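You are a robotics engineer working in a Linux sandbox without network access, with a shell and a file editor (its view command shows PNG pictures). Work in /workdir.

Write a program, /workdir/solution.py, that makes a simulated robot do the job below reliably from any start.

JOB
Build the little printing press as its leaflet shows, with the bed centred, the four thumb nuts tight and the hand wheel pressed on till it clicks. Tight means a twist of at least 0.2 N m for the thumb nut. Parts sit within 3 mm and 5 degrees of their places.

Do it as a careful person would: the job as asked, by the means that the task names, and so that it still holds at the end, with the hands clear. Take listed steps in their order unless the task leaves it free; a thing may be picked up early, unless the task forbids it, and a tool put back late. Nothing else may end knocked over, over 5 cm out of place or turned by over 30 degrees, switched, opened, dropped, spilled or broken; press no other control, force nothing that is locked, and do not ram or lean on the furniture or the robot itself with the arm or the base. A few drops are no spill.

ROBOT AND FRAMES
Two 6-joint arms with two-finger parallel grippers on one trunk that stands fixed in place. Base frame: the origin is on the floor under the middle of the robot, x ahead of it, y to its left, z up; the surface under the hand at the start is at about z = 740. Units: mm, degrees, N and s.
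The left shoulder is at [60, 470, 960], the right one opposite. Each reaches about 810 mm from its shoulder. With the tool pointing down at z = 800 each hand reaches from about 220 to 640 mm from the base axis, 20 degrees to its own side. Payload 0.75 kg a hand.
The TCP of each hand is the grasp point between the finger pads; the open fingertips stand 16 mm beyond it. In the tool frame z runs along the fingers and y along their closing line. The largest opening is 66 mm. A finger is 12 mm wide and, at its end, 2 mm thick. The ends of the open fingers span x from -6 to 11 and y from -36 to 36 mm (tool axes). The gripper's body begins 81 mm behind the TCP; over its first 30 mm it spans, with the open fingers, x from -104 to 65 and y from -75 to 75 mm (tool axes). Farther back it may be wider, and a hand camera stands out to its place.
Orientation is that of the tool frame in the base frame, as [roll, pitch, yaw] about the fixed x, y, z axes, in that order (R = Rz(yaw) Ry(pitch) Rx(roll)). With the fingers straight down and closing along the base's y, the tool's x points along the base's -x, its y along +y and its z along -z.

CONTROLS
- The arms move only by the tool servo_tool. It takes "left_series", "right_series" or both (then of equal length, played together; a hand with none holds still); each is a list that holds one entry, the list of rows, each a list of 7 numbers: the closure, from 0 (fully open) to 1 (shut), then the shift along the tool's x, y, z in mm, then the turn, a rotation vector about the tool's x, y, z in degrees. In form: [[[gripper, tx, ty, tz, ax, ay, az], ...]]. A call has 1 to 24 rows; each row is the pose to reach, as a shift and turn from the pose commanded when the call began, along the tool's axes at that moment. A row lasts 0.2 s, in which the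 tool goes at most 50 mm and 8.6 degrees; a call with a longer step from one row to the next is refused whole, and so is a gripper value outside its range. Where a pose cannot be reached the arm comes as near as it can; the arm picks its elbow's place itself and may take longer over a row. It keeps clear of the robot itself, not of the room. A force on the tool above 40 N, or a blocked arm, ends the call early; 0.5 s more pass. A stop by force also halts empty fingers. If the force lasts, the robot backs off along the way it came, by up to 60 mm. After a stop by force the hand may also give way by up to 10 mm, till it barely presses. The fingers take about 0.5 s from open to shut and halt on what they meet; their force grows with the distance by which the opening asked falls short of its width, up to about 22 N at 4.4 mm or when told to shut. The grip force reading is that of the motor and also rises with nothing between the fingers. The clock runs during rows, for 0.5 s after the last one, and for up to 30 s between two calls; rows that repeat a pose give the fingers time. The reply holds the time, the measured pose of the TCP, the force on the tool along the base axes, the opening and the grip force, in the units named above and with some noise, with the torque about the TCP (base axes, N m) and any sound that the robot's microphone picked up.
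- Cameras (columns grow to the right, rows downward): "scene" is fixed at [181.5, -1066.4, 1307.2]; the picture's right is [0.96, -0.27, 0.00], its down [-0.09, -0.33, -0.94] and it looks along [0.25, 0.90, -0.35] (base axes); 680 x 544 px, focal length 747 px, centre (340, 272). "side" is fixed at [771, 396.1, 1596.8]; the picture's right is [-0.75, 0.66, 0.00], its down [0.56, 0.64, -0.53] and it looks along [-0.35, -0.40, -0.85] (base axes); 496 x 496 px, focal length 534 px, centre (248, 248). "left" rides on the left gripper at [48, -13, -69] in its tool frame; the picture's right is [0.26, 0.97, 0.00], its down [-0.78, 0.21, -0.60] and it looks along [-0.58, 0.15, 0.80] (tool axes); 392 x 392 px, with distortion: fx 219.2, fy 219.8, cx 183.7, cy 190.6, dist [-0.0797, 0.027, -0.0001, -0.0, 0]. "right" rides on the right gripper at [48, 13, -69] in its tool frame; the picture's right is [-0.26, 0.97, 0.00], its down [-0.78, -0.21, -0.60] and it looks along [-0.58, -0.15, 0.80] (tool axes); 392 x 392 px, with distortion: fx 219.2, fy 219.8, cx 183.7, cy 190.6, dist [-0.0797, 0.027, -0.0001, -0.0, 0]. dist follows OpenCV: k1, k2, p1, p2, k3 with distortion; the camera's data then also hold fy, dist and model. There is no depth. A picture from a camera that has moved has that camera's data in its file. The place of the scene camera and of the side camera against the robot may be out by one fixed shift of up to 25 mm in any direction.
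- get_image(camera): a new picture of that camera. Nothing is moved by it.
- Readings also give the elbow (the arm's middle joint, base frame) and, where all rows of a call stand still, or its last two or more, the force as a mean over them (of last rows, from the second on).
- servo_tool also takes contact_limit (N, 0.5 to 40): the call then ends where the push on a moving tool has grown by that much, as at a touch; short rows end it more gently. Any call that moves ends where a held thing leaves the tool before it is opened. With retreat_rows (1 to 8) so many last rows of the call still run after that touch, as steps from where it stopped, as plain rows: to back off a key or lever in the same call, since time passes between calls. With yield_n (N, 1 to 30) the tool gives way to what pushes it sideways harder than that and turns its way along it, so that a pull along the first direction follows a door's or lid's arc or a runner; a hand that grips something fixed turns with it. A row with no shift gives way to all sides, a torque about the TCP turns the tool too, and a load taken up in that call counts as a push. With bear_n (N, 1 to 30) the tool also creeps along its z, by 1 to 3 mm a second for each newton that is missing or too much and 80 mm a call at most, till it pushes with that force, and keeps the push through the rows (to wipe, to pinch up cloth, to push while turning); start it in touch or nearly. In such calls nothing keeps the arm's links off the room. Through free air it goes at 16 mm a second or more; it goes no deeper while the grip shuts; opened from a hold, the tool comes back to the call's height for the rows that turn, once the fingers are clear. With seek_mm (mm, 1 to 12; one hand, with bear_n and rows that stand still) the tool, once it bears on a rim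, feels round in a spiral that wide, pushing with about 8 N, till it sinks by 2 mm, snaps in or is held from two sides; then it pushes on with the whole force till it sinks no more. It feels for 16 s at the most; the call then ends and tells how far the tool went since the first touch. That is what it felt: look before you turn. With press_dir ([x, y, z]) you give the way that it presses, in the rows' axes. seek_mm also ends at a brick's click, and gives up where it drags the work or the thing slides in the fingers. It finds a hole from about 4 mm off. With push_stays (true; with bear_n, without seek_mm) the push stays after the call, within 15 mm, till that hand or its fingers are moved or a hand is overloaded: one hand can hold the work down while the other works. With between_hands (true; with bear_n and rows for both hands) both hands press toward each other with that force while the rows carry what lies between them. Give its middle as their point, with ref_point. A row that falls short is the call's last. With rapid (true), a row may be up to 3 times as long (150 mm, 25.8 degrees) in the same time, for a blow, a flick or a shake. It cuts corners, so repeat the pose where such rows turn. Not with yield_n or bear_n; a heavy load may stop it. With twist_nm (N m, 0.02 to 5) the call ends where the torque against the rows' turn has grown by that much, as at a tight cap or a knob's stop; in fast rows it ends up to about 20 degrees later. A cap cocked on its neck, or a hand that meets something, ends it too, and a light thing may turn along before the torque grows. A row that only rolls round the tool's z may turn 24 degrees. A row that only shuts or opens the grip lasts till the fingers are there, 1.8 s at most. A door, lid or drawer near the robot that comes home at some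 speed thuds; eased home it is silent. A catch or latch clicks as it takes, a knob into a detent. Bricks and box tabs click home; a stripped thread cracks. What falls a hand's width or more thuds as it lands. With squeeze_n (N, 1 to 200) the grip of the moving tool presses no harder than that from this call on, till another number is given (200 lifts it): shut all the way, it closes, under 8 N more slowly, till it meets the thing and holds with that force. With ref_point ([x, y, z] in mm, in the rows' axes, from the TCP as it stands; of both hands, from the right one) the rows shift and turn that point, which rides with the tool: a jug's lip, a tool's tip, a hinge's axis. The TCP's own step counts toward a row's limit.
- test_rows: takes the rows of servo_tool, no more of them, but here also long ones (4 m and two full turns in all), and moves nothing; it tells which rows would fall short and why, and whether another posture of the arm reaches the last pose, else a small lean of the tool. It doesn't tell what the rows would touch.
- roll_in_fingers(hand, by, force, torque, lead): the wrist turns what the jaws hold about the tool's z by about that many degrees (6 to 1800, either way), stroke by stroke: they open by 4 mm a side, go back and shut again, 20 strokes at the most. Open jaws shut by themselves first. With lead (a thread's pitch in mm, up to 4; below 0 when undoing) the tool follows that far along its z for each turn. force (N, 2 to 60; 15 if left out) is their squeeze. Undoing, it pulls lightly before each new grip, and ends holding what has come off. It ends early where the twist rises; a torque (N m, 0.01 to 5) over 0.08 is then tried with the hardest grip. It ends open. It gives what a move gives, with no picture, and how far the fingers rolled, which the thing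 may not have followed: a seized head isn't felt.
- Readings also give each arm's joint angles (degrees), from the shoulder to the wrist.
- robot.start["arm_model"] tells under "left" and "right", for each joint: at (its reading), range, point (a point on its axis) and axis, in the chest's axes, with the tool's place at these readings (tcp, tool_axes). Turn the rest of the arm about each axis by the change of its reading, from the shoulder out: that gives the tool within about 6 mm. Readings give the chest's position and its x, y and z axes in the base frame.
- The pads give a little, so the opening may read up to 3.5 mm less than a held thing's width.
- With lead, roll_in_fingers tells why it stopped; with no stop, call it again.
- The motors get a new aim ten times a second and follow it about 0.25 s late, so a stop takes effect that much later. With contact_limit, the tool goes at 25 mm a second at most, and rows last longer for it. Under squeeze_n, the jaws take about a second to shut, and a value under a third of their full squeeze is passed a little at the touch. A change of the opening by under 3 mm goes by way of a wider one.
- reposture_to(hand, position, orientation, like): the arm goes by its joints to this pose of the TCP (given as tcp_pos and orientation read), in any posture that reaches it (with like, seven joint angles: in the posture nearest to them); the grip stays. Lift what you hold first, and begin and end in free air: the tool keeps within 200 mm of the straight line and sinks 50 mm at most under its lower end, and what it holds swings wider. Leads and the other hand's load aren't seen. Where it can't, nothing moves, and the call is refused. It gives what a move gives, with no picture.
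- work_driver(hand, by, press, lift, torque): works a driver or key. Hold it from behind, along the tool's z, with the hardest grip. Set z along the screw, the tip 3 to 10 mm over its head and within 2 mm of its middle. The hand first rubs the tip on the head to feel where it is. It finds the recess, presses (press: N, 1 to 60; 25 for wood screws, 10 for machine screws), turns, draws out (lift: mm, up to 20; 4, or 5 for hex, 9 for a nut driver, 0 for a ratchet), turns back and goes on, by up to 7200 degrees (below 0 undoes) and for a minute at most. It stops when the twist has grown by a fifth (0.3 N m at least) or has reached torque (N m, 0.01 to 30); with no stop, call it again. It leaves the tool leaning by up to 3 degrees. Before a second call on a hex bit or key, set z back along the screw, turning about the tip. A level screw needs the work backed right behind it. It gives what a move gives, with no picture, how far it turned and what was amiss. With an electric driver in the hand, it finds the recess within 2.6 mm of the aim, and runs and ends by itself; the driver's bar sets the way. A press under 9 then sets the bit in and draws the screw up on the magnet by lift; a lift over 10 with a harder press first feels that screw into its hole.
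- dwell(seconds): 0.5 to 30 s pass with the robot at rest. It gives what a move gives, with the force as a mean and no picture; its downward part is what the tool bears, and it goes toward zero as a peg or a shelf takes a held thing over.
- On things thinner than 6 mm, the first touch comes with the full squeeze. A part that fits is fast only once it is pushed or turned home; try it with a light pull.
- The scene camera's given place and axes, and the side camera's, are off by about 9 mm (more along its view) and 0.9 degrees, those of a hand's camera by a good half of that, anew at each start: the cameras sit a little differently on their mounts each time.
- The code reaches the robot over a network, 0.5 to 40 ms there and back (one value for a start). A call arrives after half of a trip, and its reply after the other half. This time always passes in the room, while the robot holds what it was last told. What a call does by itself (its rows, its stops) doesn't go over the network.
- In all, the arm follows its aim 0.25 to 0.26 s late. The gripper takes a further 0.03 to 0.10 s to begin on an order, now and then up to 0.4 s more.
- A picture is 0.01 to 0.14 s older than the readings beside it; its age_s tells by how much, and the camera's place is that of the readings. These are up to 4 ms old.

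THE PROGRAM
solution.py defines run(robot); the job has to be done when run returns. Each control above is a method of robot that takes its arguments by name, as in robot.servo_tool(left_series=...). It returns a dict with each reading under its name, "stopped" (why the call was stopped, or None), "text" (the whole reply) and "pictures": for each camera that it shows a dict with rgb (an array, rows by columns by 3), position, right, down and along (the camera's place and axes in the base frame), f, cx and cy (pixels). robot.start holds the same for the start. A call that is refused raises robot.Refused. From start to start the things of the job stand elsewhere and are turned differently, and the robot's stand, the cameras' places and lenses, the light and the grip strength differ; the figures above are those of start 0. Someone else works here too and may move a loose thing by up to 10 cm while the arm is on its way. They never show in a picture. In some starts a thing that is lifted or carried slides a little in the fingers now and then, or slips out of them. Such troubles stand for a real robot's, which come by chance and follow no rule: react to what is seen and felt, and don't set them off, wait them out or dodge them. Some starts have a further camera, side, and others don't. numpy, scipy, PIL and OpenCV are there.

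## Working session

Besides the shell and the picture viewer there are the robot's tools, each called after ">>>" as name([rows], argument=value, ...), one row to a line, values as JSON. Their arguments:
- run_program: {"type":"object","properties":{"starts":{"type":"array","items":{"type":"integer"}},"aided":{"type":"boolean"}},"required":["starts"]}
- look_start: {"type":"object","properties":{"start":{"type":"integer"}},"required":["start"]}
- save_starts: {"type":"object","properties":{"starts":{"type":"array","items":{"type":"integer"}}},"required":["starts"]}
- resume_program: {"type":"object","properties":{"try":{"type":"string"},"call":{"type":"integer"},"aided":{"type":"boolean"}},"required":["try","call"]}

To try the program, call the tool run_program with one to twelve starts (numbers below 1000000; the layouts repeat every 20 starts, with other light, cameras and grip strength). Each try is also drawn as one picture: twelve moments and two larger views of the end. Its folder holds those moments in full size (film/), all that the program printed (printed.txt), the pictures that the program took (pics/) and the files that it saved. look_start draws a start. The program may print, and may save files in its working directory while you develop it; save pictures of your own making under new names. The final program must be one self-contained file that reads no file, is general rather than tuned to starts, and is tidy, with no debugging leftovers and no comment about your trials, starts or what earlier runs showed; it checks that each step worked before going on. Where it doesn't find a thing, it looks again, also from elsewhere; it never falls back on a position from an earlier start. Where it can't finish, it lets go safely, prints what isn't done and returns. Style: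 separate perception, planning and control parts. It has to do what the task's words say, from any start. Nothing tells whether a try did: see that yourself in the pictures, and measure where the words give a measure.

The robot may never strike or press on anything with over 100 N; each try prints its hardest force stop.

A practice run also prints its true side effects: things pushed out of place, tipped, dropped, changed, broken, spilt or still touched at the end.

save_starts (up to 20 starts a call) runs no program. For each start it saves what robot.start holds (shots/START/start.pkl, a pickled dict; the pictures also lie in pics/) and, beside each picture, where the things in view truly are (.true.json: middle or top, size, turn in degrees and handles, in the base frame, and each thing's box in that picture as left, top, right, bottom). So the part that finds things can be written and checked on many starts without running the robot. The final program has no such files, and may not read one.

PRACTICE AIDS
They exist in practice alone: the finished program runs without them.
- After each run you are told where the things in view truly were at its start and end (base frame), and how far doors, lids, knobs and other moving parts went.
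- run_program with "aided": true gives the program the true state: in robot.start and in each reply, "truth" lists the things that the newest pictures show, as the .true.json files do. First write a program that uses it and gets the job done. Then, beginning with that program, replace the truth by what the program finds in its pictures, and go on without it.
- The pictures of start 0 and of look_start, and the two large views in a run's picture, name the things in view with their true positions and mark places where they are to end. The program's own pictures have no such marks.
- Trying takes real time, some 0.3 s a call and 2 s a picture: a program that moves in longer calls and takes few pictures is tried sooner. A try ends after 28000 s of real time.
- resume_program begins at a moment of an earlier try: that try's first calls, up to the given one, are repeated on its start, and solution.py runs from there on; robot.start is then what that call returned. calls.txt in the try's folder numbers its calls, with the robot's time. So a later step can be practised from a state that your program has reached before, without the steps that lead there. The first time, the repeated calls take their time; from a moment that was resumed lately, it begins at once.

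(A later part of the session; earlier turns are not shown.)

```bash
cd /workdir && cat src/b_vision.py
```

```text
# ======================================================================================================
# Perception: one picture
# ======================================================================================================

# Colours against the table's, as means and spreads of log brightness, warmth (red against blue) and tint.
PALETTE = {
    "table": ((0, 0, 0), (0.14, 0.03, 0.014)),
    "shade": ((-0.5, 0.03, 0), (0.35, 0.05, 0.025)),
    "cream": ((0.1, -0.01, -0.036), (0.18, 0.035, 0.014)),
    "white": ((0.42, -0.14, -0.027), (0.18, 0.045, 0.02)),
    "grey": ((-0.25, -0.22, -0.04), (0.26, 0.055, 0.025)),
    "black": ((-1.05, -0.19, -0.03), (0.36, 0.075, 0.04)),
    "brown": ((-0.72, -0.13, 0.075), (0.22, 0.055, 0.035)),
    "green": ((-0.6, -0.14, -0.4), (0.35, 0.08, 0.12)),
    "red": ((-0.55, -0.12, 0.82), (0.4, 0.09, 0.22)),
    "yellow": ((-0.5, 0.75, -0.14), (0.4, 0.22, 0.09)),
}
NEUTRAL = ("black", "grey", "steel", "white", "cream")
TONES = np.array([[1 / 3, 1 / 3, 1 / 3], [0, 1, -1], [1, -1.4, 0.4]], np.float32)
CONTRASTS = np.array([[1 / 3, 1 / 3, 1 / 3], [0, 0.8, -0.8], [1, -1.4, 0.4]], np.float32)


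def blurred(image, sigma):
    return cv2.GaussianBlur(image, (0, 0), sigma)


def sample(image, places):
    places = places.astype(np.float32)
    return cv2.remap(image, places[..., 0], places[..., 1], cv2.INTER_LINEAR, borderMode=cv2.BORDER_REPLICATE)


def camera_pose(picture):
    axes = np.array([picture[name] for name in ("right", "down", "along")]).T
    return pose(picture["position"], Rotation.from_matrix(axes).as_matrix())


def coloured(rows, colour):
    """Which rows of an outline bound the colour. Those with little trust are on bare steel."""
    return (rows[:, 10] > 0) & ((rows[:, 9] > 0.35) | (colour == "steel"))


class View:
    """A hand camera's picture, and the fitting of drawings to it. Poses here are in the camera's frame."""

    def __init__(self, picture):
        self.up = camera_pose(picture)[2, :3]
        self.rgb = picture["rgb"].astype(np.float32)
        self.size = self.rgb.shape[0]
        self.focal, self.centre = np.array([picture["f"], picture["fy"]]), np.array([picture["cx"], picture["cy"]])
        self.bend = picture["dist"][:2]
        self.contrasts = blurred(self.rgb, 0.7) @ CONTRASTS.T
        self.colours, self.ridges = {}, {}
        self.random = np.random.default_rng(0)

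    def pixels(self, points):
        flat = points[..., :2] / np.maximum(points[..., 2:], 1)
        square = np.minimum((flat ** 2).sum(-1, keepdims=True), 3)
        return self.centre + self.focal * flat * (1 + square * (self.bend[0] + square * self.bend[1]))

    def rays(self, pixels):
        rays = np.concatenate([(pixels - self.centre) / self.focal, np.ones_like(pixels[..., :1])], -1)
        for _ in range(4):
            rays[..., :2] += (pixels - self.pixels(rays)) / self.focal
        return rays

    def ground(self, camera, level):
        """Where the rays through every fourth pixel meet a level plane."""
        rays = self.rays(np.stack(np.meshgrid(*[np.arange(1.5, self.size, 4)] * 2), -1)) @ camera[:3, :3].T
        return camera[:3, 3] + rays * (camera[2, 3] - level) / np.maximum(-rays[..., 2:], 1e-3)

    def shows(self, points):
        pixels = self.pixels(points)
        return (points[:, 2] > 10) & (pixels > 4).all(1) & (pixels < (self.size - 5, self.size - 18)).all(1)

    def classify(self, table):
        """Works out how likely each pixel has each colour, given the grid's cells that should show bare table."""
        tones = np.log(blurred(self.rgb, 1.0) + 8) @ TONES.T
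        coarse = cv2.resize(tones, table.shape, interpolation=cv2.INTER_AREA)
        usual = local = np.median(coarse[table] if table.sum() > 50 else coarse.reshape(-1, 3), 0)
        for spreads in ((0.5, 0.06, 0.025), (0.2, 0.05, 0.015)):
            weight = table * np.exp(-0.5 * (((coarse - local) / spreads) ** 2).sum(-1))
            local = (blurred(coarse * weight[..., None], 9) + 0.003 * usual) / (blurred(weight, 9)[..., None] + 0.003)
        self.tones = tones - cv2.resize(local.astype(np.float32), tones.shape[:2])
        odds = {name: (1 + (((self.tones - np.float32(mean)) / np.float32(spread)) ** 2).sum(-1) / 8) ** -5.5
                / np.float32(np.prod(spread)) for name, (mean, spread) in PALETTE.items()}
        total = sum(odds.values()) + 0.05
        self.colours = {(name, 0): value / total for name, value in odds.items()}
        self.colours["steel", 0] = self.colours["white", 0] + self.colours["grey", 0]
        self.colours["dark", 0] = np.maximum(-self.tones[..., 0] / 0.9, -self.tones[..., 1] / 0.16).clip(0, 1)

    def colour(self, name, blur):
        if (name, blur) not in self.colours:
            self.colours[name, blur] = blurred(self.colours[name, 0], blur)
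        return self.colours[name, blur]

    def trace(self, rows, frame):
        """Each outline point's pixel, outward normal, length per mm, and motion for a nudge of the frame."""
        points = apply(frame, rows[:, :3])
        pixels = self.pixels(points)
        slopes = np.stack([(self.pixels(points + 0.01 * axis) - pixels) * 100 for axis in frame[:3, :3].T], -1)
        along, outward = np.einsum("nij,nj->ni", slopes, rows[:, 3:6]), np.einsum("nij,nj->ni", slopes, rows[:, 6:9])
        normals = unit(along)[:, ::-1] * (1, -1)
        normals *= np.where((normals * outward).sum(1, keepdims=True) < 0, -1, 1)
        motion = np.concatenate([slopes, np.cross(rows[:, None, :3], slopes) * RAD], -1)
        return pixels, normals, np.linalg.norm(along, axis=1), motion

    def match(self, colour, pixels, normals, weights, blur):
        """How well outlines (one in each row of pixels) have the colour inside and not outside, up to 1."""
        image, depth = self.colour(colour, blur), (0.8 + blur) * normals
        return (sample(image, pixels - depth) - sample(image, pixels + depth)).clip(-1, 1) @ (weights / weights.sum())

    def creases(self, blur):
        """How near each pixel is to a clear edge, for six directions across it: six pictures, one under the other."""
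        if blur not in self.ridges:
            if blur == 1:
                slopes = [cv2.Sobel(self.contrasts, -1, dx, 1 - dx) / (4 * self.contrasts[..., :1] + 60) for dx in (1, 0)]
                sizes = [np.linalg.norm(np.cos(a) * slopes[0] + np.sin(a) * slopes[1], axis=2)
                         for a in np.float32(np.arange(6) * np.pi / 6)]
                tops = cv2.dilate(np.max(sizes, 0), np.ones((5, 5)))
                self.ridges[1] = np.vstack([size ** 2 / (size ** 2 + 0.5 * tops ** 2 + 0.05 ** 2) * 1.5 for size in sizes])
            else:
                self.ridges[blur] = blurred(self.creases(1), 0.8 * blur) * blur ** 0.6
        return self.ridges[blur]

    def agreement(self, rows, colour, pixels, normals, lengths, blur):
        """How well outlines (one in each row of pixels) lie on edges and round their colour."""
        weights, rim = lengths * rows[:, 9], coloured(rows, colour)
        score = self.match(colour, pixels[:, rim], normals[rim], weights[rim], blur) if rim.any() else 0
        if blur <= 4:
            sheets = np.round(np.arctan2(normals[:, 1], normals[:, 0]) * 6 / np.pi) % 6
            places = pixels.clip(0, self.size - 1) + np.outer(sheets, (0, self.size))
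            score = 0.15 * blur * score + sample(self.creases(blur), places) @ (weights / weights.sum())
        return score

    def search(self, rows, colour, frame, cov):
        """The nudge, among those that cov allows, that lays the outline best on the picture."""
        rows = rows[::len(rows) // 130 + 1]
        if len(rows) < 10:
            return np.zeros(6)
        pixels, normals, lengths, motion = self.trace(rows, frame)
        values, vectors = np.linalg.eigh(cov)
        root = vectors * np.sqrt(values.clip(0))
        _, sizes, ways = np.linalg.svd(motion.reshape(-1, 6) @ root / np.sqrt(len(rows)), full_matrices=False)
        root, sizes = root @ ways[sizes > 0.5].T, sizes[sizes > 0.5]
        best = np.zeros((1, len(sizes)))
        for blur, stride in ((8, 12), (4, 6), (2, 3), (2, 2), (1, 1.5), (1, 0.7)):
            if len(sizes) and stride < max(sizes[0] * 1.3, 1):
                spread = np.minimum(1.3, (1e3 if len(best) == 1 else stride) / sizes)
                count = min(200 * len(sizes), 700) // len(best)
                draws = np.repeat(best, count, 0) + self.random.normal(size=(count * len(best), len(sizes))) * spread
                draws = np.vstack([np.zeros(len(sizes)), best, draws])
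                moved = pixels + (draws @ (motion @ root).reshape(-1, len(sizes)).T).reshape(len(draws), -1, 2)
                score = self.agreement(rows, colour, moved, normals, lengths, blur) - 0.003 * (draws ** 2).sum(1)
                best = draws[np.argsort(-score)[:8]]
        return root @ best[0]

    def edges(self, pixels, normals, reach):
        """How far along each normal the nearest clear edge lies, and its contrast."""
        steps = np.arange(-reach - 1, reach + 1.01, 0.5)
        places = pixels[:, None] + steps[:, None] * normals[:, None]
        profile = sum(sample(self.contrasts, places + k * normals[:, None, ::-1] * (1, -1)) for k in (-1, 0, 1)) / 3
        slope, steps = np.linalg.norm(profile[:, 2:] - profile[:, :-2], axis=2), steps[2:-2]
        before, here, after = slope[:, :-2], slope[:, 1:-1], slope[:, 2:]
        peaks = here * (here >= before) * (here > after)
        chosen = np.arange(len(pixels)), np.argmax(peaks * np.exp(-0.5 * (steps / reach) ** 2), 1)
        fine = 0.25 * (before - after)[chosen] / np.minimum((before - 2 * here + after)[chosen], -1e-6)
        return steps[chosen[1]] + fine.clip(-0.5, 0.5), peaks[chosen] / (profile[..., 0].mean(1) + 15)

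    def fit(self, visible, colour, frame, cov, spacing=2.5):
        """Fits the outline that visible(frame) gives, starting from the frame and within cov."""
        rows, _ = visible(frame)
        step = self.search(rows, colour, frame, cov)
        rows, share = visible(nudged(frame, step))
        if np.linalg.norm(step[3:]) > 4:
            step += self.search(rows, colour, nudged(frame, step), cov / 4)
            rows, share = visible(nudged(frame, step))
        if len(rows) < 12:
            return None
        faint = 0.012 if colour == "cream" else 0.025
        for reach in (4, 3, 2.5, 2, 2):
            pixels, normals, lengths, motion = self.trace(rows, nudged(frame, step))
            gaps, contrast = self.edges(pixels, normals, reach)
            slopes = np.einsum("ni,nij->nj", normals, motion)
            worth = rows[:, 9] * np.minimum(lengths * spacing / 4, 1.5)
            weights = worth * (contrast / faint / 4 - 0.2).clip(0, 1) / (1 + (gaps * 4 / reach) ** 2) / 0.35 ** 2
            info, pull = slopes.T @ (slopes * weights[:, None]), slopes.T @ (weights * (gaps + slopes @ step))
            step = cov @ np.linalg.solve(np.eye(6) + info @ cov, pull)
        rim, found = worth * rows[:, 10] + 1e-9, (np.abs(gaps) < 1.1) & (contrast > faint)
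        likeness = max(self.match(colour, pixels[None], normals, rim * coloured(rows, colour) + 1e-9, blur)[0] for blur in (1, 2))
        likeness *= 1.3 if colour == "steel" else 1
        bias = 0.08 + 0.0008 * np.linalg.norm(apply(frame, rows[:, :3].mean(0)))
        radius = max(rows[:, :3].std(0).max() * 1.7, 8)
        temper = np.eye(6) + info * np.repeat([bias, bias / radius / RAD], 3) ** 2
        return Fit(nudged(frame, step), np.linalg.solve(temper, info), np.linalg.solve(temper, pull - info @ step),
                   rim @ found / rim.sum(), likeness, share, 4 * rim.sum(), worth @ (2 * found - 1))


class Fit(collections.namedtuple("Fit", "frame info rest support likeness share length merit")):
    """A fitted outline: info and rest are the normal equations for a further nudge of its frame. Support is the
    part of it that lies on edges, likeness how well its colour ends there, share how much shows (length pixels),
    and merit what the picture confirms of all its lines, less what it does not."""

    def pull(self, expected):
        return self.rest + self.info @ offset(expected, self.frame)

    def convincing(self, margin=0.0):
        return self.support > 0.58 + margin * (1.4 - 1.5 * self.likeness) and self.likeness > 0.2 + margin / 2


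# ======================================================================================================
# Perception: the scene
# ======================================================================================================

WORK_LOW, WORK_HIGH = np.array([150.0, -370]), np.array([715.0, 520])
ORDER = ("base", "clamp", "spacer", "saddle", "rest", "wheel", "black roller", "nut", "bed", "silver roller")


def spreads(*values):
    return np.diag(np.square(values, dtype=float))


def outer_spreads(frame, *values):
    """Spreads along and about the axes in which a frame is given, as the covariance of its own nudge."""
    turn = carried(pose(axes=frame[:3, :3]))
    return turn @ spreads(*values) @ turn.T


def on_table(places, beyond=0):
    return (places[..., :2] > WORK_LOW - beyond).all(-1) & (places[..., :2] < WORK_HIGH + beyond).all(-1)


class Thing:
    """A part, with its pose in whatever holds it: the table (None), the base, or a hand (by its name)."""

    def __init__(self, kind, slot):
        self.kind, self.shape, self.slot = kind, SHAPES[kind], slot
        self.holder, self.local = None, np.eye(4)
        self.fit = None         # in the newest picture
        self.lost = False
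        self.grasp = None       # by which it was last taken

    def __repr__(self):
        return self.kind


class Scene:
    """A Kalman filter over the poses of all things and the errors of both arms."""

    def __init__(self, start):
        self.linkages = {hand: Linkage(start, hand) for hand in HANDS}
        self.slots = {hand: np.arange(Linkage.SIZE) + i * Linkage.SIZE for i, hand in enumerate(HANDS)}
        self.mounts, self.looked, self.bends = {}, {}, {}
        for hand in HANDS:
            self.mounts[hand] = inverse(read_pose(start, hand)) @ camera_pose(start["pictures"][hand])
            self.looked[hand] = self.linkages[hand].angles
        self.cov = spreads(*np.tile(Linkage.SPREAD, 2))
        self.things, self.stands = [], []
        self.hints = []         # scores, kinds and places at which a closer look may pay
        self.finger_looks = dict.fromkeys(HANDS, 0)

    def find(self, kind):
        return [thing for thing in self.things if thing.kind == kind]

    def present(self):
        """The things whose place is known."""
        return [thing for thing in self.things if not thing.lost and not getattr(thing.holder, "lost", False)]

    def on_stand(self, frame):
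        return any(np.linalg.norm(frame[:2, 3] - stand[:2]) < 45 for stand in self.stands)

    def riders(self, holder):
        return [thing for thing in self.things if thing.holder is holder]

    def frame(self, item):
< truncated lines 277-298 >
...in(item.holder)
            gain[:, item.slot] += np.eye(6)
        return gain

    def camera_gain(self, hand, seen):
        """The nudge of a frame that rides with the camera at the pose seen."""
        gain = carried(self.mount(hand)) @ self.gain(hand)
        gain[:, self.slots[hand][Linkage.MOUNT]] += np.eye(6)
        return carried(seen) @ gain

    def update(self, gain, info, pull):
        across = self.cov @ gain.T
        weight = across @ np.linalg.inv(np.eye(6) + info @ gain @ across)
        change = weight @ pull
        self.cov -= weight @ info @ across.T
        self.cov = (self.cov + self.cov.T) / 2
        for hand in HANDS:
            self.linkages[hand].errors += change[self.slots[hand]]
        for thing in self.things:
            thing.local = nudged(thing.local, change[thing.slot])

    def loosen(self, thing, cov):
        self.cov[np.ix_(thing.slot, thing.slot)] += cov

    def put(self, thing, holder, local, cov):
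        """Forgets what was known of a thing's pose and sets it anew."""
        thing.holder, thing.local, thing.lost = holder, local, False
        self.cov[thing.slot], self.cov[:, thing.slot] = 0, 0
        self.loosen(thing, cov)

    def hand_over(self, thing, holder):
        """Keeps a thing where it is and lets it ride with another holder from now on."""
        local = inverse(self.frame(holder)) @ self.frame(thing)
        change = np.eye(len(self.cov))
        change[thing.slot] = self.gain(thing) - carried(local) @ self.gain(holder)
        self.cov = change @ self.cov @ change.T
        thing.holder, thing.local = holder, local

    def add(self, kind):
        thing = Thing(kind, np.arange(6) + len(self.cov))
        self.cov = np.pad(self.cov, (0, 6))
        self.things.append(thing)
        return thing

    def observe(self, hand, picture, doubted=None):
        """Takes in a picture. doubted maps things to what their covariance may have grown by."""
        linkage = self.linkages[hand]
        linkage.angles = linkage.solve(camera_pose(picture) @ inverse(self.mounts[hand]), linkage.angles, true=False)
        self.forget_play(hand)
        view, doubted = View(picture), doubted or {}
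        view.classify(self.bare_table(view, hand))
        if self.finger_looks[hand] < 4 and self.linkages[hand].width > 30 and all(thing.holder != hand for thing in self.things):
            self.fit_fingers(view, hand)
        for thing in self.things:
            thing.fit = None
        for thing in sorted(self.things, key=lambda t: (t.holder != hand, t in doubted, ORDER.index(t.kind))):
            self.track(view, hand, thing, doubted.get(thing))
        self.discover(view, hand)
        return view

    def forget_play(self, hand):
        """The part of the arm's error that changes with its posture fades as it moves."""
        kept = np.exp(-np.linalg.norm(self.linkages[hand].angles - self.looked[hand]) / 25)
        slots = self.slots[hand][Linkage.PLAY]
        self.cov[slots] *= kept
        self.cov[:, slots] *= kept
        self.cov[slots, slots] += (1 - kept ** 2) * Linkage.SPREAD[Linkage.PLAY] ** 2
        self.linkages[hand].errors[Linkage.PLAY] *= kept
        self.looked[hand] = self.linkages[hand].angles

    def fit_fingers(self, view, hand):
        rows = finger_outline(self.linkages[hand].width)

        def visible(frame):
            return rows[view.shows(apply(frame, rows[:, :3]))], 1.0

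        seen = inverse(self.mount(hand))
        gain = self.gain(hand) - self.camera_gain(hand, seen)
        fit = view.fit(visible, "dark", seen, gain @ self.cov @ gain.T + spreads(0.3, 0.3, 0.3, 0, 0, 0))
        if fit and fit.support > 0.72:
            self.update(gain, fit.info / 2, fit.pull(seen) / 2)
            self.finger_looks[hand] += 1

    def screens(self, hand, besides=None, colours=None):
        """What can stand in the camera's way: solids, the way into their frame, and a safety margin."""
        camera = self.camera(hand)
        return [(finger_solids(self.linkages[hand].width), self.mount(hand), 1.2)] + [
            (thing.shape.solids, inverse(self.frame(thing)) @ camera, 0.8)
            for thing in self.present() if thing is not besides and (colours is None or thing.shape.colour in colours)]

    def bare_table(self, view, hand, beyond=0, colours=None):
        """The cells of the picture's grid that look at the table and at no known thing (of these colours)."""
        camera = self.camera(hand)
        places = view.ground(camera, TABLE)
        points = apply(inverse(camera), places.reshape(-1, 3))
        bare = on_table(places, beyond).ravel() & view.shows(points)
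        bare[bare] = ~hidden(points[bare], self.screens(hand, None, colours), 2)
        return bare.reshape(places.shape[:2])

    @staticmethod
    def visibility(view, shape, screens, riders=()):
        """A function that gives, for a frame, the rows of the shape's outline that show and their share of it."""
        def visible(frame):
            rows = shape.outline(frame, view.up)
            rows = rows[~hidden(apply(frame, rows[:, :3]), [(shape.solids, inverse(frame), -0.4)])]
            points = apply(frame, rows[:, :3])
            shown = view.shows(points)
            own = [(rider.shape.solids, inverse(frame @ rider.local), 0.8) for rider in riders]
            shown[shown] = ~hidden(points[shown], screens + own)
            return rows[shown], rows[shown, 9].sum() / (rows[:, 9].sum() + 1e-9)
        return visible

    def track(self, view, hand, thing, doubt):
        seen = inverse(self.camera(hand)) @ self.frame(thing)
        distance = np.linalg.norm(seen[:3, 3])
        if thing not in self.present() or distance > 520 or not view.shows(apply(seen, thing.shape.edges[:, :3])).any():
            return
        gain = self.gain(thing) - self.camera_gain(hand, seen)
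        expected = gain @ self.cov @ gain.T
        if doubt is None and thing.holder is None:
            doubt = outer_spreads(thing.local, 2, 2, 0, 0, 0, 2)
        visible = self.visibility(view, thing.shape, self.screens(hand, thing))
        fit = view.fit(visible, thing.shape.colour, seen, 1.5 * expected + (0 if doubt is None else doubt),
                       thing.shape.step)
        if fit is None or fit.length < 25:
            return
        if not fit.convincing():
            plain = fit.share > 0.7 or thing.kind == "base" and fit.length > 200
            thing.lost = thing.holder is None and plain and distance < 380 and not fit.convincing(-0.1)
            return
        pull = fit.pull(seen)
        surprise = pull @ np.linalg.lstsq(fit.info + fit.info @ expected @ fit.info, pull, rcond=1e-9)[0]
        if surprise > 25:
            if doubt is None or fit.share < 0.4:
                return
            self.loosen(thing, doubt * 4)
        self.update(gain, fit.info, pull)
        thing.fit = fit

    def discover(self, view, hand):
        """Looks for the things that are not known or not where they were."""
        if "base" in self.missing():
            self.seek_base(view, hand)
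        for kinds in (["wheel"], ORDER[1:]):
            found = [(kind, self.examine(view, hand, kind, ray))
                     for kind in kinds if kind in self.missing() for ray in self.patches(view, hand, kind)]
            for kind, fit in sorted((f for f in found if f[1]), key=lambda f: -f[1].support - f[1].likeness):
                near = np.linalg.norm(fit.frame[:3, 3]) < 240 or len(LIES[kind]) == 1 or not self.strayed(kind)
                if near and fit.share > 0.7 and fit.convincing(0.14):
                    self.adopt(hand, kind, fit)
                elif fit.support > 0.5 and fit.likeness > 0.3 and self.vacant(kind, self.camera(hand) @ fit.frame):
                    self.hints.append((fit.support + fit.likeness, kind, (self.camera(hand) @ fit.frame)[:3, 3]))
        self.hints = [hint for hint in self.hints if hint[1] in self.missing()]

    def strayed(self, kind):
        return [thing for thing in self.find(kind) if thing.lost]

    def missing(self):
        return [kind for kind in ORDER if sum(not thing.lost for thing in self.find(kind)) < COUNTS[kind]]

    def seek_base(self, view, hand):
        """Lays the base's square over the picture's green, as seen from above, and fits it from there."""
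        camera, shape, trials = self.camera(hand), SHAPES["base"], []
        places = view.ground(camera, TABLE + PLATE)
        votes = 2 * view.colour("green", 1) - view.colour("table", 1) - view.colour("shade", 1)
        votes = cv2.resize(votes, places.shape[:2], interpolation=cv2.INTER_AREA)[on_table(places)]
        before = next((heading(base.local[:3, 0]) for base in self.find("base")), -90)
        riders = [rider for base in self.find("base") for rider in self.riders(base)]
        for axes in (rot(Z * (before + turn)) for turn in range(-44, 45, 4)):
            sums = np.histogram2d(*(places[on_table(places)] @ axes)[:, :2].T, np.arange(-902, 902, 4), weights=votes)[0]
            sums = cv2.boxFilter(sums, -1, (41, 41), normalize=False)
            cell = np.argwhere(sums > sums.max() - 0.5).mean(0)
            trials.append((sums.max(), pose(axes @ (*(4 * cell - 900), TABLE), axes)))
        score, frame = max(trials, key=lambda trial: trial[0])
        fit = score > 150 and view.fit(self.visibility(view, shape, self.screens(hand), riders), shape.colour,
                                       inverse(camera) @ frame, spreads(6, 6, 3, 2, 2, 4), shape.step)
        if fit and fit.convincing(0.14) and np.linalg.eigvalsh(fit.info[np.ix_((0, 1, 5), (0, 1, 5))])[0] > 1:
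            self.adopt(hand, "base", fit)

    def patches(self, view, hand, kind):
        """Rays, in base axes, to where the picture has much of a kind's colour and nothing known accounts for it."""
        camera, colour = self.camera(hand), SHAPES[kind].colour
        alike = NEUTRAL if colour in NEUTRAL else (colour,)
        bare = self.bare_table(view, hand, 30, alike if self.strayed(kind) else None).astype(np.float32)
        image = blurred(view.colour(colour, 1) * cv2.resize(bare, (view.size,) * 2), 12 if kind == "bed" else 4)
        peaks = np.argwhere((image >= cv2.dilate(image, np.ones((21, 21)))) & (image > 0.3))
        rays = []
        for row, column in sorted(peaks, key=lambda p: -image[p[0], p[1]])[:6]:
            ray = camera[:3, :3] @ view.rays(np.array([[column, row]], float))[0]
            ray *= (TABLE + 20 - camera[2, 3]) / min(ray[2], -1e-3)
            if np.linalg.norm(ray) < 470 and all(np.linalg.norm(ray - other) > 25 for other in rays):
                rays.append(ray)
        return rays

    def examine(self, view, hand, kind, ray):
        """The best fit of a kind of thing along a ray. One that has strayed may lie in any way, and on other things."""
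        camera, shape, strayed = self.camera(hand), SHAPES[kind], self.strayed(kind)
        visible, fits = self.visibility(view, shape, self.screens(hand)), []
        for lie in LIES[kind] if strayed else [AXES]:
            score, seen = self.rough_match(view, camera, kind, lie, resting_height(kind, lie) if strayed else STANDING[kind], ray)
            if score > 0.12:
                gain = self.camera_gain(hand, seen)
                slack = outer_spreads(lie, *((4, 4, 7, 5, 5, 5) if strayed else (3, 3, 2, 1, 1, 5)))
                fits.append(view.fit(visible, shape.colour, seen, slack + gain @ self.cov @ gain.T / 2, shape.step))
        return max(filter(None, fits), key=lambda fit: fit.merit, default=None)

    @staticmethod
    def rough_match(view, camera, kind, lie, height, ray):
        """Tries a part that lies one way in all turns and at all places near a ray; gives the best score and frame."""
        shape, trials = SHAPES[kind], []
        corners = shape.solids[0].corners @ lie.T
        place = camera[:3, 3] + ray * (TABLE + height + 0.5 * corners[:, 2].max() - camera[2, 3]) / ray[2]
        shifts = np.array(list(itertools.product(np.linspace(-1, 1, 11), np.linspace(-1, 1, 15), [0])))
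        shifts = (shifts * (np.ptp(corners, axis=0) * 0.4 + 4)) @ lie
        for yaw in range(96, 270, 12) if np.ptp(np.ptp(corners[:, :2], axis=0)) > 1 else [0]:
            seen = inverse(camera) @ pose((*place[:2], TABLE + height), rot(Z * yaw) @ lie)
            rows = shape.outline(seen, view.up)
            rows = rows[coloured(rows, shape.colour)]
            rows = rows[::len(rows) // 60 + 1]
            _, normals, lengths, _ = view.trace(rows, seen)
            scores = view.match(shape.colour, view.pixels(apply(seen, rows[:, :3] + shifts[:, None])), normals,
                                lengths * rows[:, 9].clip(0.4, 1), 2)
            trials.append((scores.max(), seen @ pose(shifts[scores.argmax()])))
        return max(trials, key=lambda trial: trial[0])

    def vacant(self, kind, frame):
        """Whether a part could be at this frame: on the table, and not inside a known thing."""
        core = apply(frame, SHAPES[kind].solids[0].corners * np.array([0.6, 0.3, 0])[:, None, None]).reshape(-1, 3)
        return on_table(frame[:3, 3]) and all(thing.shape.solids[0].distance(apply(inverse(self.frame(thing)), core)).min() > 0
                                              for thing in self.present())

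    def adopt(self, hand, kind, fit):
        """Takes a fitted thing into the scene, as lying on the table unless the fit says otherwise."""
        camera, strayed = self.camera(hand), self.strayed(kind)
        frame = camera @ fit.frame
        lie = max(LIES[kind], key=lambda axes: axes[2] @ frame[2, :3])
        height, ray = resting_height(kind, lie) if strayed else STANDING[kind], frame[:3, 3] - camera[:3, 3]
        tilt = np.cross(frame[:3, :3] @ lie[2], Z) / RAD
        slack = (1.5 if kind in ROUND else 0.2) * np.ones(3)
        if strayed and kind != "base" and (kind in ROUND or np.linalg.norm(tilt) > 6 or frame[2, 3] > TABLE + height + 6):
            slack = (3, 4, 4)
        else:
            frame = pose(frame[:3, 3] + ray * (TABLE + height - frame[2, 3]) / ray[2], rot(tilt) @ frame[:3, :3])
        if kind not in self.missing() or not self.vacant(kind, frame):
            return
        thing = min(strayed, key=lambda t: np.linalg.norm(t.local[:3, 3] - frame[:3, 3])) if strayed else self.add(kind)
        if kind in ROUND and not strayed:
            self.stands.append(frame[:3, 3])
        self.put(thing, None, frame, outer_spreads(frame, 40, 40, *slack, 20))
        seen = inverse(camera) @ frame
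        self.update(self.gain(thing) - self.camera_gain(hand, seen), fit.info, fit.pull(seen))
        thing.fit = fit


def hidden(points, screens, extra=0.0):
    """Which points, in the camera's frame, lie behind any of the screens."""
    result = np.zeros(len(points), bool)
    for solids, way, margin in screens:
        inner = apply(way, points)
        for solid in solids:
            result |= solid.blocks(way[:3, 3], inner, margin + extra)
    return result
```

```bash
cd /workdir && sed -n 272,302p src/b_vision.py; cat src/c_plan.py
```

```text
    def riders(self, holder):
        return [thing for thing in self.things if thing.holder is holder]

    def frame(self, item):
        """Where a thing, a hand's tool or the room (None) is."""
        if item is None:
            return np.eye(4)
        if item in HANDS:
            return self.linkages[item].true_tool(self.linkages[item].angles)
        return self.frame(item.holder) @ item.local

    def mount(self, hand):
        return nudged(self.mounts[hand], self.linkages[hand].errors[Linkage.MOUNT])

    def camera(self, hand):
        return self.frame(hand) @ self.mount(hand)

    def gain(self, item):
        """The nudge of an item's frame for a change of the filter's state."""
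        gain = np.zeros((6, len(self.cov)))
        if item in HANDS:
            if item not in self.bends or self.bends[item][0] is not self.linkages[item].angles:
                self.bends[item] = self.linkages[item].angles, self.linkages[item].sensitivity(self.linkages[item].angles)
            gain[:, self.slots[item]] = self.bends[item][1]
        elif item is not None:
            gain = carried(item.local) @ self.gain(item.holder)
            gain[:, item.slot] += np.eye(6)
        return gain

    def camera_gain(self, hand, seen):


# ======================================================================================================
# Planning
# ======================================================================================================

SIDE = {"left": 1, "right": -1}
STRETCH = 596.0                         # the wrist's greatest useful distance from its shoulder
PALM = [cuboid((-28, -75, -135), (28, 75, -81)), cuboid((-104, -25, -135), (0, 25, -81)),
        cuboid((-45, -45, -250), (45, 45, -135))]
CAMERA = cuboid((-21, -21, -24), (21, 21, 1))
PLATFORM = Shape("black", 10).box((-100, -600, TABLE), (148, 600, 868))       # the robot's own stand

# How a kind is held: the room at each side of it on taking and on leaving it, and the fingertips' height in it.
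Hold = collections.namedtuple("Hold", "room ease tip")
HOLDS = {"saddle": Hold(8, 5, 1), "spacer": Hold(8, 5, 11), "clamp": Hold(8, 5, 1.5), "rest": Hold(8, 5, 5),
         "nut": Hold(7, 5, -2.5), "bed": Hold(4, 1.7, -2.6), "wheel": Hold(6, 5, -4),
         "black roller": Hold(5, 4, -5), "silver roller": Hold(5, 3.5, -4)}

# A grasp is a pose of the tool in a part's frame. A plan adds by which of its symmetries the part is taken, and
# the frame at which it is put down.
Grasp = collections.namedtuple("Grasp", "cost tool width room")
Plan = collections.namedtuple("Plan", "cost grasp turn goal")


@functools.cache
def symmetries(kind):
    """The turns that leave a kind of part as it is."""
    spins = range(0, 360, 15) if kind == "nut" else (0,) if kind in ("silver roller", "wheel") else (0, 180)
    rolls = range(0, 360, 6) if kind in ROUND else (0, 180) if kind in ("spacer", "nut") else (0,)
    return np.array([pose(axes=rot(Z * spin) @ rot(Y * roll)) for spin in spins for roll in rolls])


@functools.cache
def grasps(kind, final):
    """The grasps of a kind, the cheapest first. Final ones suit its seat; the others take it however it lies."""
    steepest = 0 if final and kind == "nut" else 24 if final and kind in BLOCKS else 56
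    pitches = [pitch for pitch in (*range(0, 57, 8), -10, -20) if abs(pitch) <= steepest]
    yaws = (-90,) if final and kind == "wheel" else (90, -90) if kind in ("silver roller", "wheel") else (90,)
    rolls = (0, 90, -90, 180) if kind in BLOCKS and not final else (0,)
    result = []
    for roll, yaw, pitch in itertools.product(rolls, yaws, pitches):
        corners, axes = SHAPES[kind].solids[0].corners @ rot(Y * roll), downward(yaw, pitch)
        low, high = corners.min(0), corners.max(0)
        if kind in BLOCKS:
            shifts = (-13, 18) if roll % 180 and kind != "rest" else (0,) if final else (0, -20, 20)
        else:
            shifts = (0, -8, 8, -14, 14) if "roller" in kind else (0,) if kind != "bed" else (-5,) if final else (0, -30, 30)
        for shift, room in itertools.product(shifts, (HOLDS[kind].room, 3)):
            height = (high[2] - 13 if roll else HOLDS[kind].tip) + 4 * abs(np.sin(pitch * RAD))
            tip = TIP * (kind != "nut" or pitch != 0, 1, 1)
            tool = pose(axes=rot(Y * roll)) @ pose(((low[0] + high[0]) / 2, shift, height) - axes @ tip, axes)
            result.append(Grasp(abs(pitch) / 16 + abs(shift) / 15 + 9 * (room == 3), tool, round(high[0] - low[0]), room))
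    return sorted(result, key=lambda grasp: grasp.cost)


def exit_way(tool):
    """The way by which open fingers leave a part: upward, but never along their closing line."""
    return unit(Z - tool[2, 1] * tool[:3, 1])


class Planner:
    """Finds reachable, collision-free poses and routes in the scene as it is believed to be."""

    def __init__(self, scene):
        self.scene = scene

    def obstacles(self, *besides):
        """Each standing thing's body, the way into its frame, and points on it."""
        result = [(PLATFORM.body, np.eye(4), PLATFORM.skeleton)]
        for thing in self.scene.things:
            if thing not in besides and thing.holder not in HANDS:
                frame = self.scene.frame(thing)
                result.append((thing.shape.body, inverse(frame), apply(frame, thing.shape.skeleton)))
        return result

    def gripper(self, hand, width, load=None):
        extra = [Solid(apply(load.local, solid.corners)) for solid in load.shape.solids] if load else []
        return Body(finger_solids(width) + PALM + [Solid(apply(self.scene.mounts[hand], CAMERA.corners))] + extra)

    @staticmethod
    def gap(body, tool, obstacles):
        """The least distance between a body that rides with the tool and the obstacles, and its lowest point."""
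        corners, way, least = apply(tool, body.corners), inverse(tool), 30.0
        low, high = corners.min(0) - least, corners.max(0) + least
        for solid, into, points in obstacles:
            points = points[(points > low).all(1) & (points < high).all(1)]
            if len(points):
                least = min(least, body.distance(apply(way, points)), solid.distance(apply(into, corners)))
        return least, corners[:, 2].min()

    def posture(self, hand, tool):
        """Joint readings, well within their limits and with the wrist unflipped, for a pose of the tool, or None."""
        linkage = self.scene.linkages[hand]
        if linkage.stretch(tool) > STRETCH + 6:
            return None
        bearing = heading(apply(tool, linkage.wrist) - linkage.shoulder)
        yaw = wrapped(heading(np.cross(tool[:3, 1], Z)) - bearing)
        for roll in (0, 75, -75):
            angles = linkage.solve(tool, [-SIDE[hand] * bearing, 25, 85, roll, 50, SIDE[hand] * yaw])
            if angles is not None:
                angles = wrapped(angles)
                inside = np.abs(angles - linkage.limits.mean(1)) < np.ptp(linkage.limits, axis=1) / 2 - 5
                if inside.all() and abs(angles[3]) < 120 and angles[4] > 15:
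                    return angles
        return None

    def strain(self, hand, tools):
        """A quick guess at how awkward each of these poses is for the arm."""
        linkage = self.scene.linkages[hand]
        stretch = np.linalg.norm(tools[:, :3] @ (*linkage.wrist, 1) - linkage.shoulder, axis=1)
        outward = unit((tools[:, :3, 3] - linkage.shoulder) * (1, 1, 0))
        twist = wrapped(heading(np.cross(tools[:, :3, 1], Z).T) - heading(outward.T))
        lean = np.linalg.norm(tools[:, :2, 2], axis=1) + np.abs(np.cross(tools[:, :3, 2], outward)[:, 2])
        cost = ((stretch - 545).clip(0) / 28) ** 2 + (twist / 90) ** 2 + lean + 4 * tools[:, 2, 1] ** 2
        return np.where((200 < stretch) & (stretch < STRETCH) & (tools[:, 2, 2] < -0.5), cost, np.inf)

    def reaches(self, hand, kind, frame):
        """Whether a hand can hold a kind of part at this frame from straight above."""
        return np.isfinite(self.strain(hand, frame @ symmetries(kind) @ grasps(kind, True)[0].tool).min())

    def best_frame(self, hand, frames, grasp, room, obstacles, floor, bound):
        """The least cost below bound of holding a part at one of these frames by a grasp, and that frame's index."""
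        tools, best = frames @ grasp.tool, (bound, None)
        strains = self.strain(hand, tools)
        for i in np.argsort(strains)[:12]:
            if strains[i] >= best[0]:
                break
            body, cost = self.gripper(hand, grasp.width + 2 * room), 0
            for rise in (0, 15, 35, 60, 85):
                gap, low = self.gap(body, shifted(tools[i], exit_way(tools[i]) * rise), obstacles)
                cost = max(cost, strains[i] + (max(11 - gap, 0) / 3) ** 2) if gap > 0 and low > floor else np.inf
                if cost >= best[0]:
                    break
            if cost < best[0] and self.posture(hand, tools[i]) is not None:
                best = cost, i
        return best

    def transfer(self, hand, thing, goals, final=False, frame=None):
        """The best plan for taking a thing from where it is (or from the frame) to one of the goals, or None."""
        frame = self.scene.frame(thing) if frame is None else frame
        obstacles, turns, best = self.obstacles(thing), symmetries(thing.kind), Plan(40, None, None, None)
        goals = np.concatenate([goal @ turns for goal in goals])
        floor = TABLE + (4.5 if thing.kind in ROUND and self.scene.on_stand(frame) else 1.5)
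        for grasp in grasps(thing.kind, final):
            if grasp.cost > best.cost:
                break
            bound = best.cost - grasp.cost - self.strain(hand, goals @ grasp.tool).min()
            taking, i = self.best_frame(hand, frame @ turns, grasp, grasp.room, obstacles, floor, bound)
            if i is not None:
                bound = best.cost - grasp.cost - taking
                leaving, j = self.best_frame(hand, goals, grasp, HOLDS[thing.kind].ease, obstacles, TABLE + 1.5, bound)
                if j is not None:
                    best = Plan(grasp.cost + taking + leaving, grasp, turns[i], goals[j])
        return None if best.grasp is None else best

    def within_reach(self, hand, tool):
        """The pose, drawn toward the shoulder if it is too far from it."""
        linkage = self.scene.linkages[hand]
        inward = unit((linkage.shoulder - apply(tool, linkage.wrist)) * (1, 1, 0))
        while linkage.stretch(tool) > STRETCH and tool[2, 3] < 1200:
            tool = shifted(tool, 3 * inward)
        return tool

    def route(self, hand, target, load=None, lowest=TABLE):
        """Joint-space waypoints that go up, across as low as is safe, and down to the target."""
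        linkage, obstacles = self.scene.linkages[hand], self.obstacles()
        body, ends = self.gripper(hand, linkage.width, load), (self.scene.frame(hand), self.within_reach(hand, target))
        goal = self.posture(hand, ends[1])
        if goal is None:
            raise Trouble(f"the {hand} arm cannot reach {target[:3, 3].round()}")
        margin = 20 if np.linalg.norm(ends[0][:2, 3] - ends[1][:2, 3]) > 30 else 8
        for level in np.arange(max(lowest, min(end[2, 3] for end in ends)), 1060, 12):
            lifted = [self.within_reach(hand, shifted(end, Z * max(level - end[2, 3], 0))) for end in ends]
            knots = [linkage.solve(tool, near) for tool, near in zip(lifted, (linkage.angles, goal))]
            if knots[0] is None or knots[1] is None:
                continue
            count = int(np.abs(knots[1] - knots[0]).max() / 2.5) + 2
            checks = (self.gap(body, linkage.true_tool(angles), obstacles) for angles in np.linspace(*knots, count))
            if all(gap > margin and low > TABLE + margin + 5 for gap, low in checks):
                return self.leg(linkage, ends[0], lifted[0], linkage.angles)[1:] + self.leg(linkage, lifted[1], ends[1], goal)
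        raise Trouble(f"the {hand} arm has no free way to {target[:3, 3].round()}")

    @staticmethod
    def leg(linkage, start, end, near):
        count = int(np.linalg.norm(end[:3, 3] - start[:3, 3]) / 30) + 2
        knots = [linkage.solve(pose(place, start[:3, :3]), near) for place in np.linspace(start[:3, 3], end[:3, 3], count)]
        return [knot for knot in knots if knot is not None]

    def lookouts(self, hand, place):
        """Poses of the empty hand from which its camera sees a place from near, and from several sides."""
        body, obstacles = self.gripper(hand, OPENING), self.obstacles()
        for turn in (0, 55, -55):
            axes = downward(heading(place - self.scene.linkages[hand].shoulder) + turn)
            tools = (self.within_reach(hand, pose((*(place + 25 * axes[:, 0])[:2], TABLE + height), axes))
                     for height in range(115, 200, 12))
            tool = next((tool for tool in tools if self.gap(body, tool, obstacles)[0] > 22), None)
            if tool is not None and np.linalg.norm((tool[:3, 3] - place)[:2]) < 170 and self.posture(hand, tool) is not None:
                yield tool

    def free_places(self, hand, thing, lie, wish, avoid=()):
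        """Places on bare table with room for a thing and the fingers, the most wished-for first. Each is a list of
        frames, for the turns in which the thing fits there."""
        def cells(points):
            return ((points[..., :2] + 600) / 2).astype(np.int32).clip(0, 799)

        stands = [stand + cuboid((-45, -70, 0), (45, 70, 1)).corners for stand in self.scene.stands]
        bare = np.ones((800, 800), np.uint8)
        for points in [points for _, _, points in self.obstacles(thing)] + stands + list(avoid):
            cv2.fillConvexPoly(bare, cv2.convexHull(cells(points)[:, ::-1].copy()), 0)
        room = 2 * cv2.distanceTransform(bare, cv2.DIST_L2, 5)
        turns = [rot(Z * yaw) @ lie for yaw in range(0, 360, 20)]
        prints = np.array([thing.shape.skeleton[::3] @ axes.T for axes in turns])
        options = []
        for x, y in itertools.product(range(245, 560, 15), range(-320, 441, 15)):
            place = np.array([x, y, TABLE + resting_height(thing.kind, lie)])
            if 260 < np.linalg.norm((place - self.scene.linkages[hand].shoulder)[:2]) < 530:
                rooms = room[tuple(cells(place + prints).T)].min(0)
                if rooms.max() > 22:
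                    cost = np.linalg.norm(place[:2] - wish) + 5 * max(60 - np.median(rooms), 0)
                    frames = [pose(place, axes) for axes, free in zip(turns, rooms) if free > max(22, min(rooms.max() - 8, 40))]
                    options.append((cost, place, frames))
        chosen = []
        for _, place, frames in sorted(options, key=lambda option: option[0]):
            if len(chosen) < 3 and all(np.linalg.norm(place - others[0][:3, 3]) > 60 for others in chosen):
                chosen.append(frames)
        return chosen

    def in_the_way(self, frames, shape, margin, *besides):
        """The loose things that a shape would come near as it passes through these frames."""
        def near(thing):
            points = apply(self.scene.frame(thing), thing.shape.skeleton * (1, 1, 0))
            return any(shape.solids[0].distance(apply(inverse(frame), points) * (1, 1, 0)).min() < margin for frame in frames)
        return [thing for thing in self.scene.things if thing not in besides and thing.holder is None and near(thing)]
```

```bash
cd /workdir && cat src/d_arm.py
```

```text
# ======================================================================================================
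# Control: the arms
# ======================================================================================================

class Rig:
    """Both arms: it plays their commands as rows, and every reply updates both."""

    def __init__(self, robot, linkages):
        self.robot, self.reply = robot, robot.start
        self.arms = {hand: Arm(self, linkages[hand]) for hand in HANDS}

    def call(self, control, **arguments):
        try:
            self.reply = getattr(self.robot, control)(**arguments)
        except self.robot.Refused as refusal:
            raise Trouble(f"a call was refused: {refusal}") from refusal
        for arm in self.arms.values():
            arm.linkage.read(self.reply)
        return self.reply

    def play(self, commands, **options):
        """Plays each given arm's commanded joint angles, all in step; returns why they stopped, if they did."""
        arms = list(commands)
        steps, i = list(np.stack([[arm.command, *commands[arm]] for arm in arms], 1)), 1
        while i < len(steps):
            if max(arm.span(a, b) for arm, a, b in zip(arms, steps[i - 1], steps[i])) > 46:
                steps.insert(i, (steps[i - 1] + steps[i]) / 2)
            else:
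                i += 1
        for first in range(1, len(steps), 24):
            batch = np.array(steps[first:first + 24])
            stopped = self.send({arm: (arm.rows(batch[:, i]), batch[-1, i]) for i, arm in enumerate(arms)}, **options)
            if stopped:
                return stopped
        return None

    def send(self, moves, **options):
        """Sends each given arm's rows, which end at the commanded joint angles given with them."""
        reply = self.call("servo_tool", **options, **{arm.hand + "_series": [rows] for arm, (rows, _) in moves.items()})
        for arm, (_, command) in moves.items():
            arm.command = command
            if "commanded pose is now" in reply["text"] or arm.hand + " hand out of reach" in reply["text"]:
                arm.command, arm.sense = arm.angles, np.zeros(6)
        if any(arm.held and (arm.linkage.width < arm.held - 6 or "left the tool" in reply["text"]) for arm in moves):
            raise Trouble("a part slipped out of the fingers")
        return reply["stopped"] or ("out of reach" if "hand out of reach" in reply["text"] else None)


class Arm:
    """Moves a soft arm in joint space, leading each joint by the play that its friction leaves."""

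    PLAY = np.array([0.2, 0.82, 0.33, 0.18, 0.18, 0.15])         # a command leads its joint by this much either way,
    DRIFT = np.array([0.06, 0.2, 0.33, 0.26, 0.23, 0.21])        # about a bias that changes with the posture
    JERK = np.array([0.04, 0.1, 0.08, 0.05, 0.04, 0.04])
    STIFFNESS = np.array([1.05, 4, 4, 0.17, 0.65, 0.14])         # N m for a degree

    def __init__(self, rig, linkage):
        self.rig, self.linkage, self.hand = rig, linkage, linkage.hand
        self.command = self.angles
        self.bias, self.doubt = np.array([0, -0.45, 0, 0, 0, 0]), self.DRIFT ** 2
        self.sense = np.zeros(6)
        self.closure, self.held = 0.0, None                      # held is the width of what the fingers carry

    @property
    def angles(self):
        return self.linkage.angles

    @property
    def tool(self):
        return self.linkage.true_tool(self.angles)

    def span(self, start, end):
        """The length of a move between two postures, with turns counted as lengths."""
        change = offset(self.linkage.links(start)[0], self.linkage.links(end)[0])
        return max(np.linalg.norm(change[:3]), 5.5 * np.linalg.norm(change[3:]))

    def rows(self, commands):
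        origin = self.linkage.links(self.command)[0]
        return [[self.closure, *offset(origin, self.linkage.links(command)[0]).tolist()] for command in commands]

    def reach(self, target, near=None):
        angles = self.linkage.solve(target, self.angles if near is None else near)
        if angles is None:
            raise Trouble(f"the {self.hand} arm cannot reach {target[:3, 3].round()}")
        return angles

    def lead(self, path):
        """The commands that draw the joints through these readings; a joint is not reversed for a trifle."""
        here, command, commands = self.angles, self.command, []
        for goal in path:
            moving = np.abs(goal - here) > np.where((goal - here) * self.sense < 0, 1.5 * self.JERK, 0.025)
            self.sense = np.where(moving, np.sign(goal - here), self.sense)
            command = np.where(moving, goal + self.bias + self.sense * self.PLAY, command)
            here = np.where(moving, goal, here)
            commands.append(command)
        return commands

    def follow(self, path, free=True, **options):
        """Goes through these readings. In free air, what the joints fall short by corrects their bias."""
        before, commands = self.angles, self.lead(path)
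        moved = (np.array(commands) != self.command).any(0)
        stopped = self.rig.play({self: commands}, **options)
        self.doubt = self.doubt + self.DRIFT ** 2 * min(np.linalg.norm(self.angles - before) / 60 + 0.06, 1)
        if free and not stopped:
            stuck = np.abs(self.angles - before) < 0.05
            short = self.command - self.angles - self.bias - self.sense * self.PLAY + stuck * self.sense * self.JERK
            gain = moved * self.doubt / (self.doubt + 0.15 ** 2)
            self.bias = (self.bias + gain * short.clip(-0.8, 0.8)).clip(-2, 2)
            self.doubt = self.doubt * (1 - gain)
        return stopped

    def sweep(self, waypoints, speed=30.0):
        """Goes through joint-space waypoints, easing in and out."""
        knots = np.array([self.angles, *waypoints])
        marks = np.cumsum([0] + [self.span(a, b) + 1e-6 for a, b in zip(knots, knots[1:])])
        count = int(marks[-1] / speed) + 3
        pace = np.minimum(np.arange(1, count + 1), np.arange(count, 0, -1)).clip(None, 2.5) ** 1.5
        stations = np.cumsum(pace) / pace.sum() * marks[-1]
        stopped = self.follow(np.array([np.interp(stations, marks, joint) for joint in knots.T]).T)
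        if stopped:
            raise Trouble(f"the {self.hand} arm was stopped on its way: {stopped}")

    def through(self, targets):
        path = [self.angles]
        for target in targets:
            path.append(self.reach(target, path[-1]))
        return path[1:]

    def line(self, target, step=10.0, free=True, **options):
        """Goes straight to a pose of the true tool."""
        start, count = self.tool, int(self.span(self.angles, self.reach(target)) / step) + 1
        poses = [nudged(start, share * offset(start, target)) for share in np.linspace(0, 1, count + 1)[1:]]
        return self.follow(self.through(poses), free, **options)

    def effect(self, point):
        """The shift of a point of the tool and its turn, in base axes, for a degree of each joint."""
        effect = self.linkage.jacobian(self.angles)
        effect[:3] += np.cross(effect[3:].T, self.tool[:3, :3] @ point).T * RAD
        return effect

    def straining(self, force, point):
        """The command that makes a point of the tool push with a force (base axes) where it is."""
        twists = force @ self.effect(point)[:3] / RAD / 1000 / self.STIFFNESS
        self.sense = np.sign(twists) * (np.abs(twists) > self.JERK)
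        return self.angles + self.bias + self.sense * self.PLAY + twists

    def settle(self, target, slack, point=(0, 0, 0), tries=4):
        """Trims the joints that help most till a point of the tool is within slack (base axes) of its aim."""
        weights = 1 / np.array(slack, float)
        for attempt in range(tries + 1):
            tool = self.tool
            miss = weights * np.r_[apply(target, point) - apply(tool, point), rotvec(target @ inverse(tool))]
            if np.abs(miss).max() < 1 or attempt == tries:
                return np.abs(miss).max()
            effect = self.effect(point) * weights[:, None]
            choices = []
            for used in list(itertools.product((0, 1), repeat=6))[1:]:
                step = np.linalg.lstsq(effect * used, miss, rcond=1e-9)[0]
                risk = self.JERK * used * np.where(step * self.sense > 0, 1, 2)
                choices.append((((miss - effect @ step) ** 2).sum() + ((effect * risk) ** 2).sum(), tuple(step)))
            if self.follow([self.angles + min(choices)[1]]):
                return np.inf

    @property
    def twist(self):
        """How far the wrist is rolled about the tool's z: clockwise, as seen from behind the hand."""
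        return -SIDE[self.hand] * self.angles[5]

    def roll(self, twist, step=22.0, **options):
        """Rolls the wrist alone."""
        command = np.r_[self.command[:5], -SIDE[self.hand] * twist]
        turn = twist + SIDE[self.hand] * self.command[5]
        turns = np.linspace(0, turn, int(abs(turn) / step) + 2)[1:]
        self.sense[5] = np.sign(command[5] - self.command[5])
        return self.rig.send({self: ([[self.closure, 0, 0, 0, 0, 0, float(turn)] for turn in turns], command)}, **options)

    def grip(self, width, **options):
        self.closure, self.held = float(np.clip(1 - width / OPENING, 0, 1)), None
        return self.rig.play({self: [self.command]}, **options)
```

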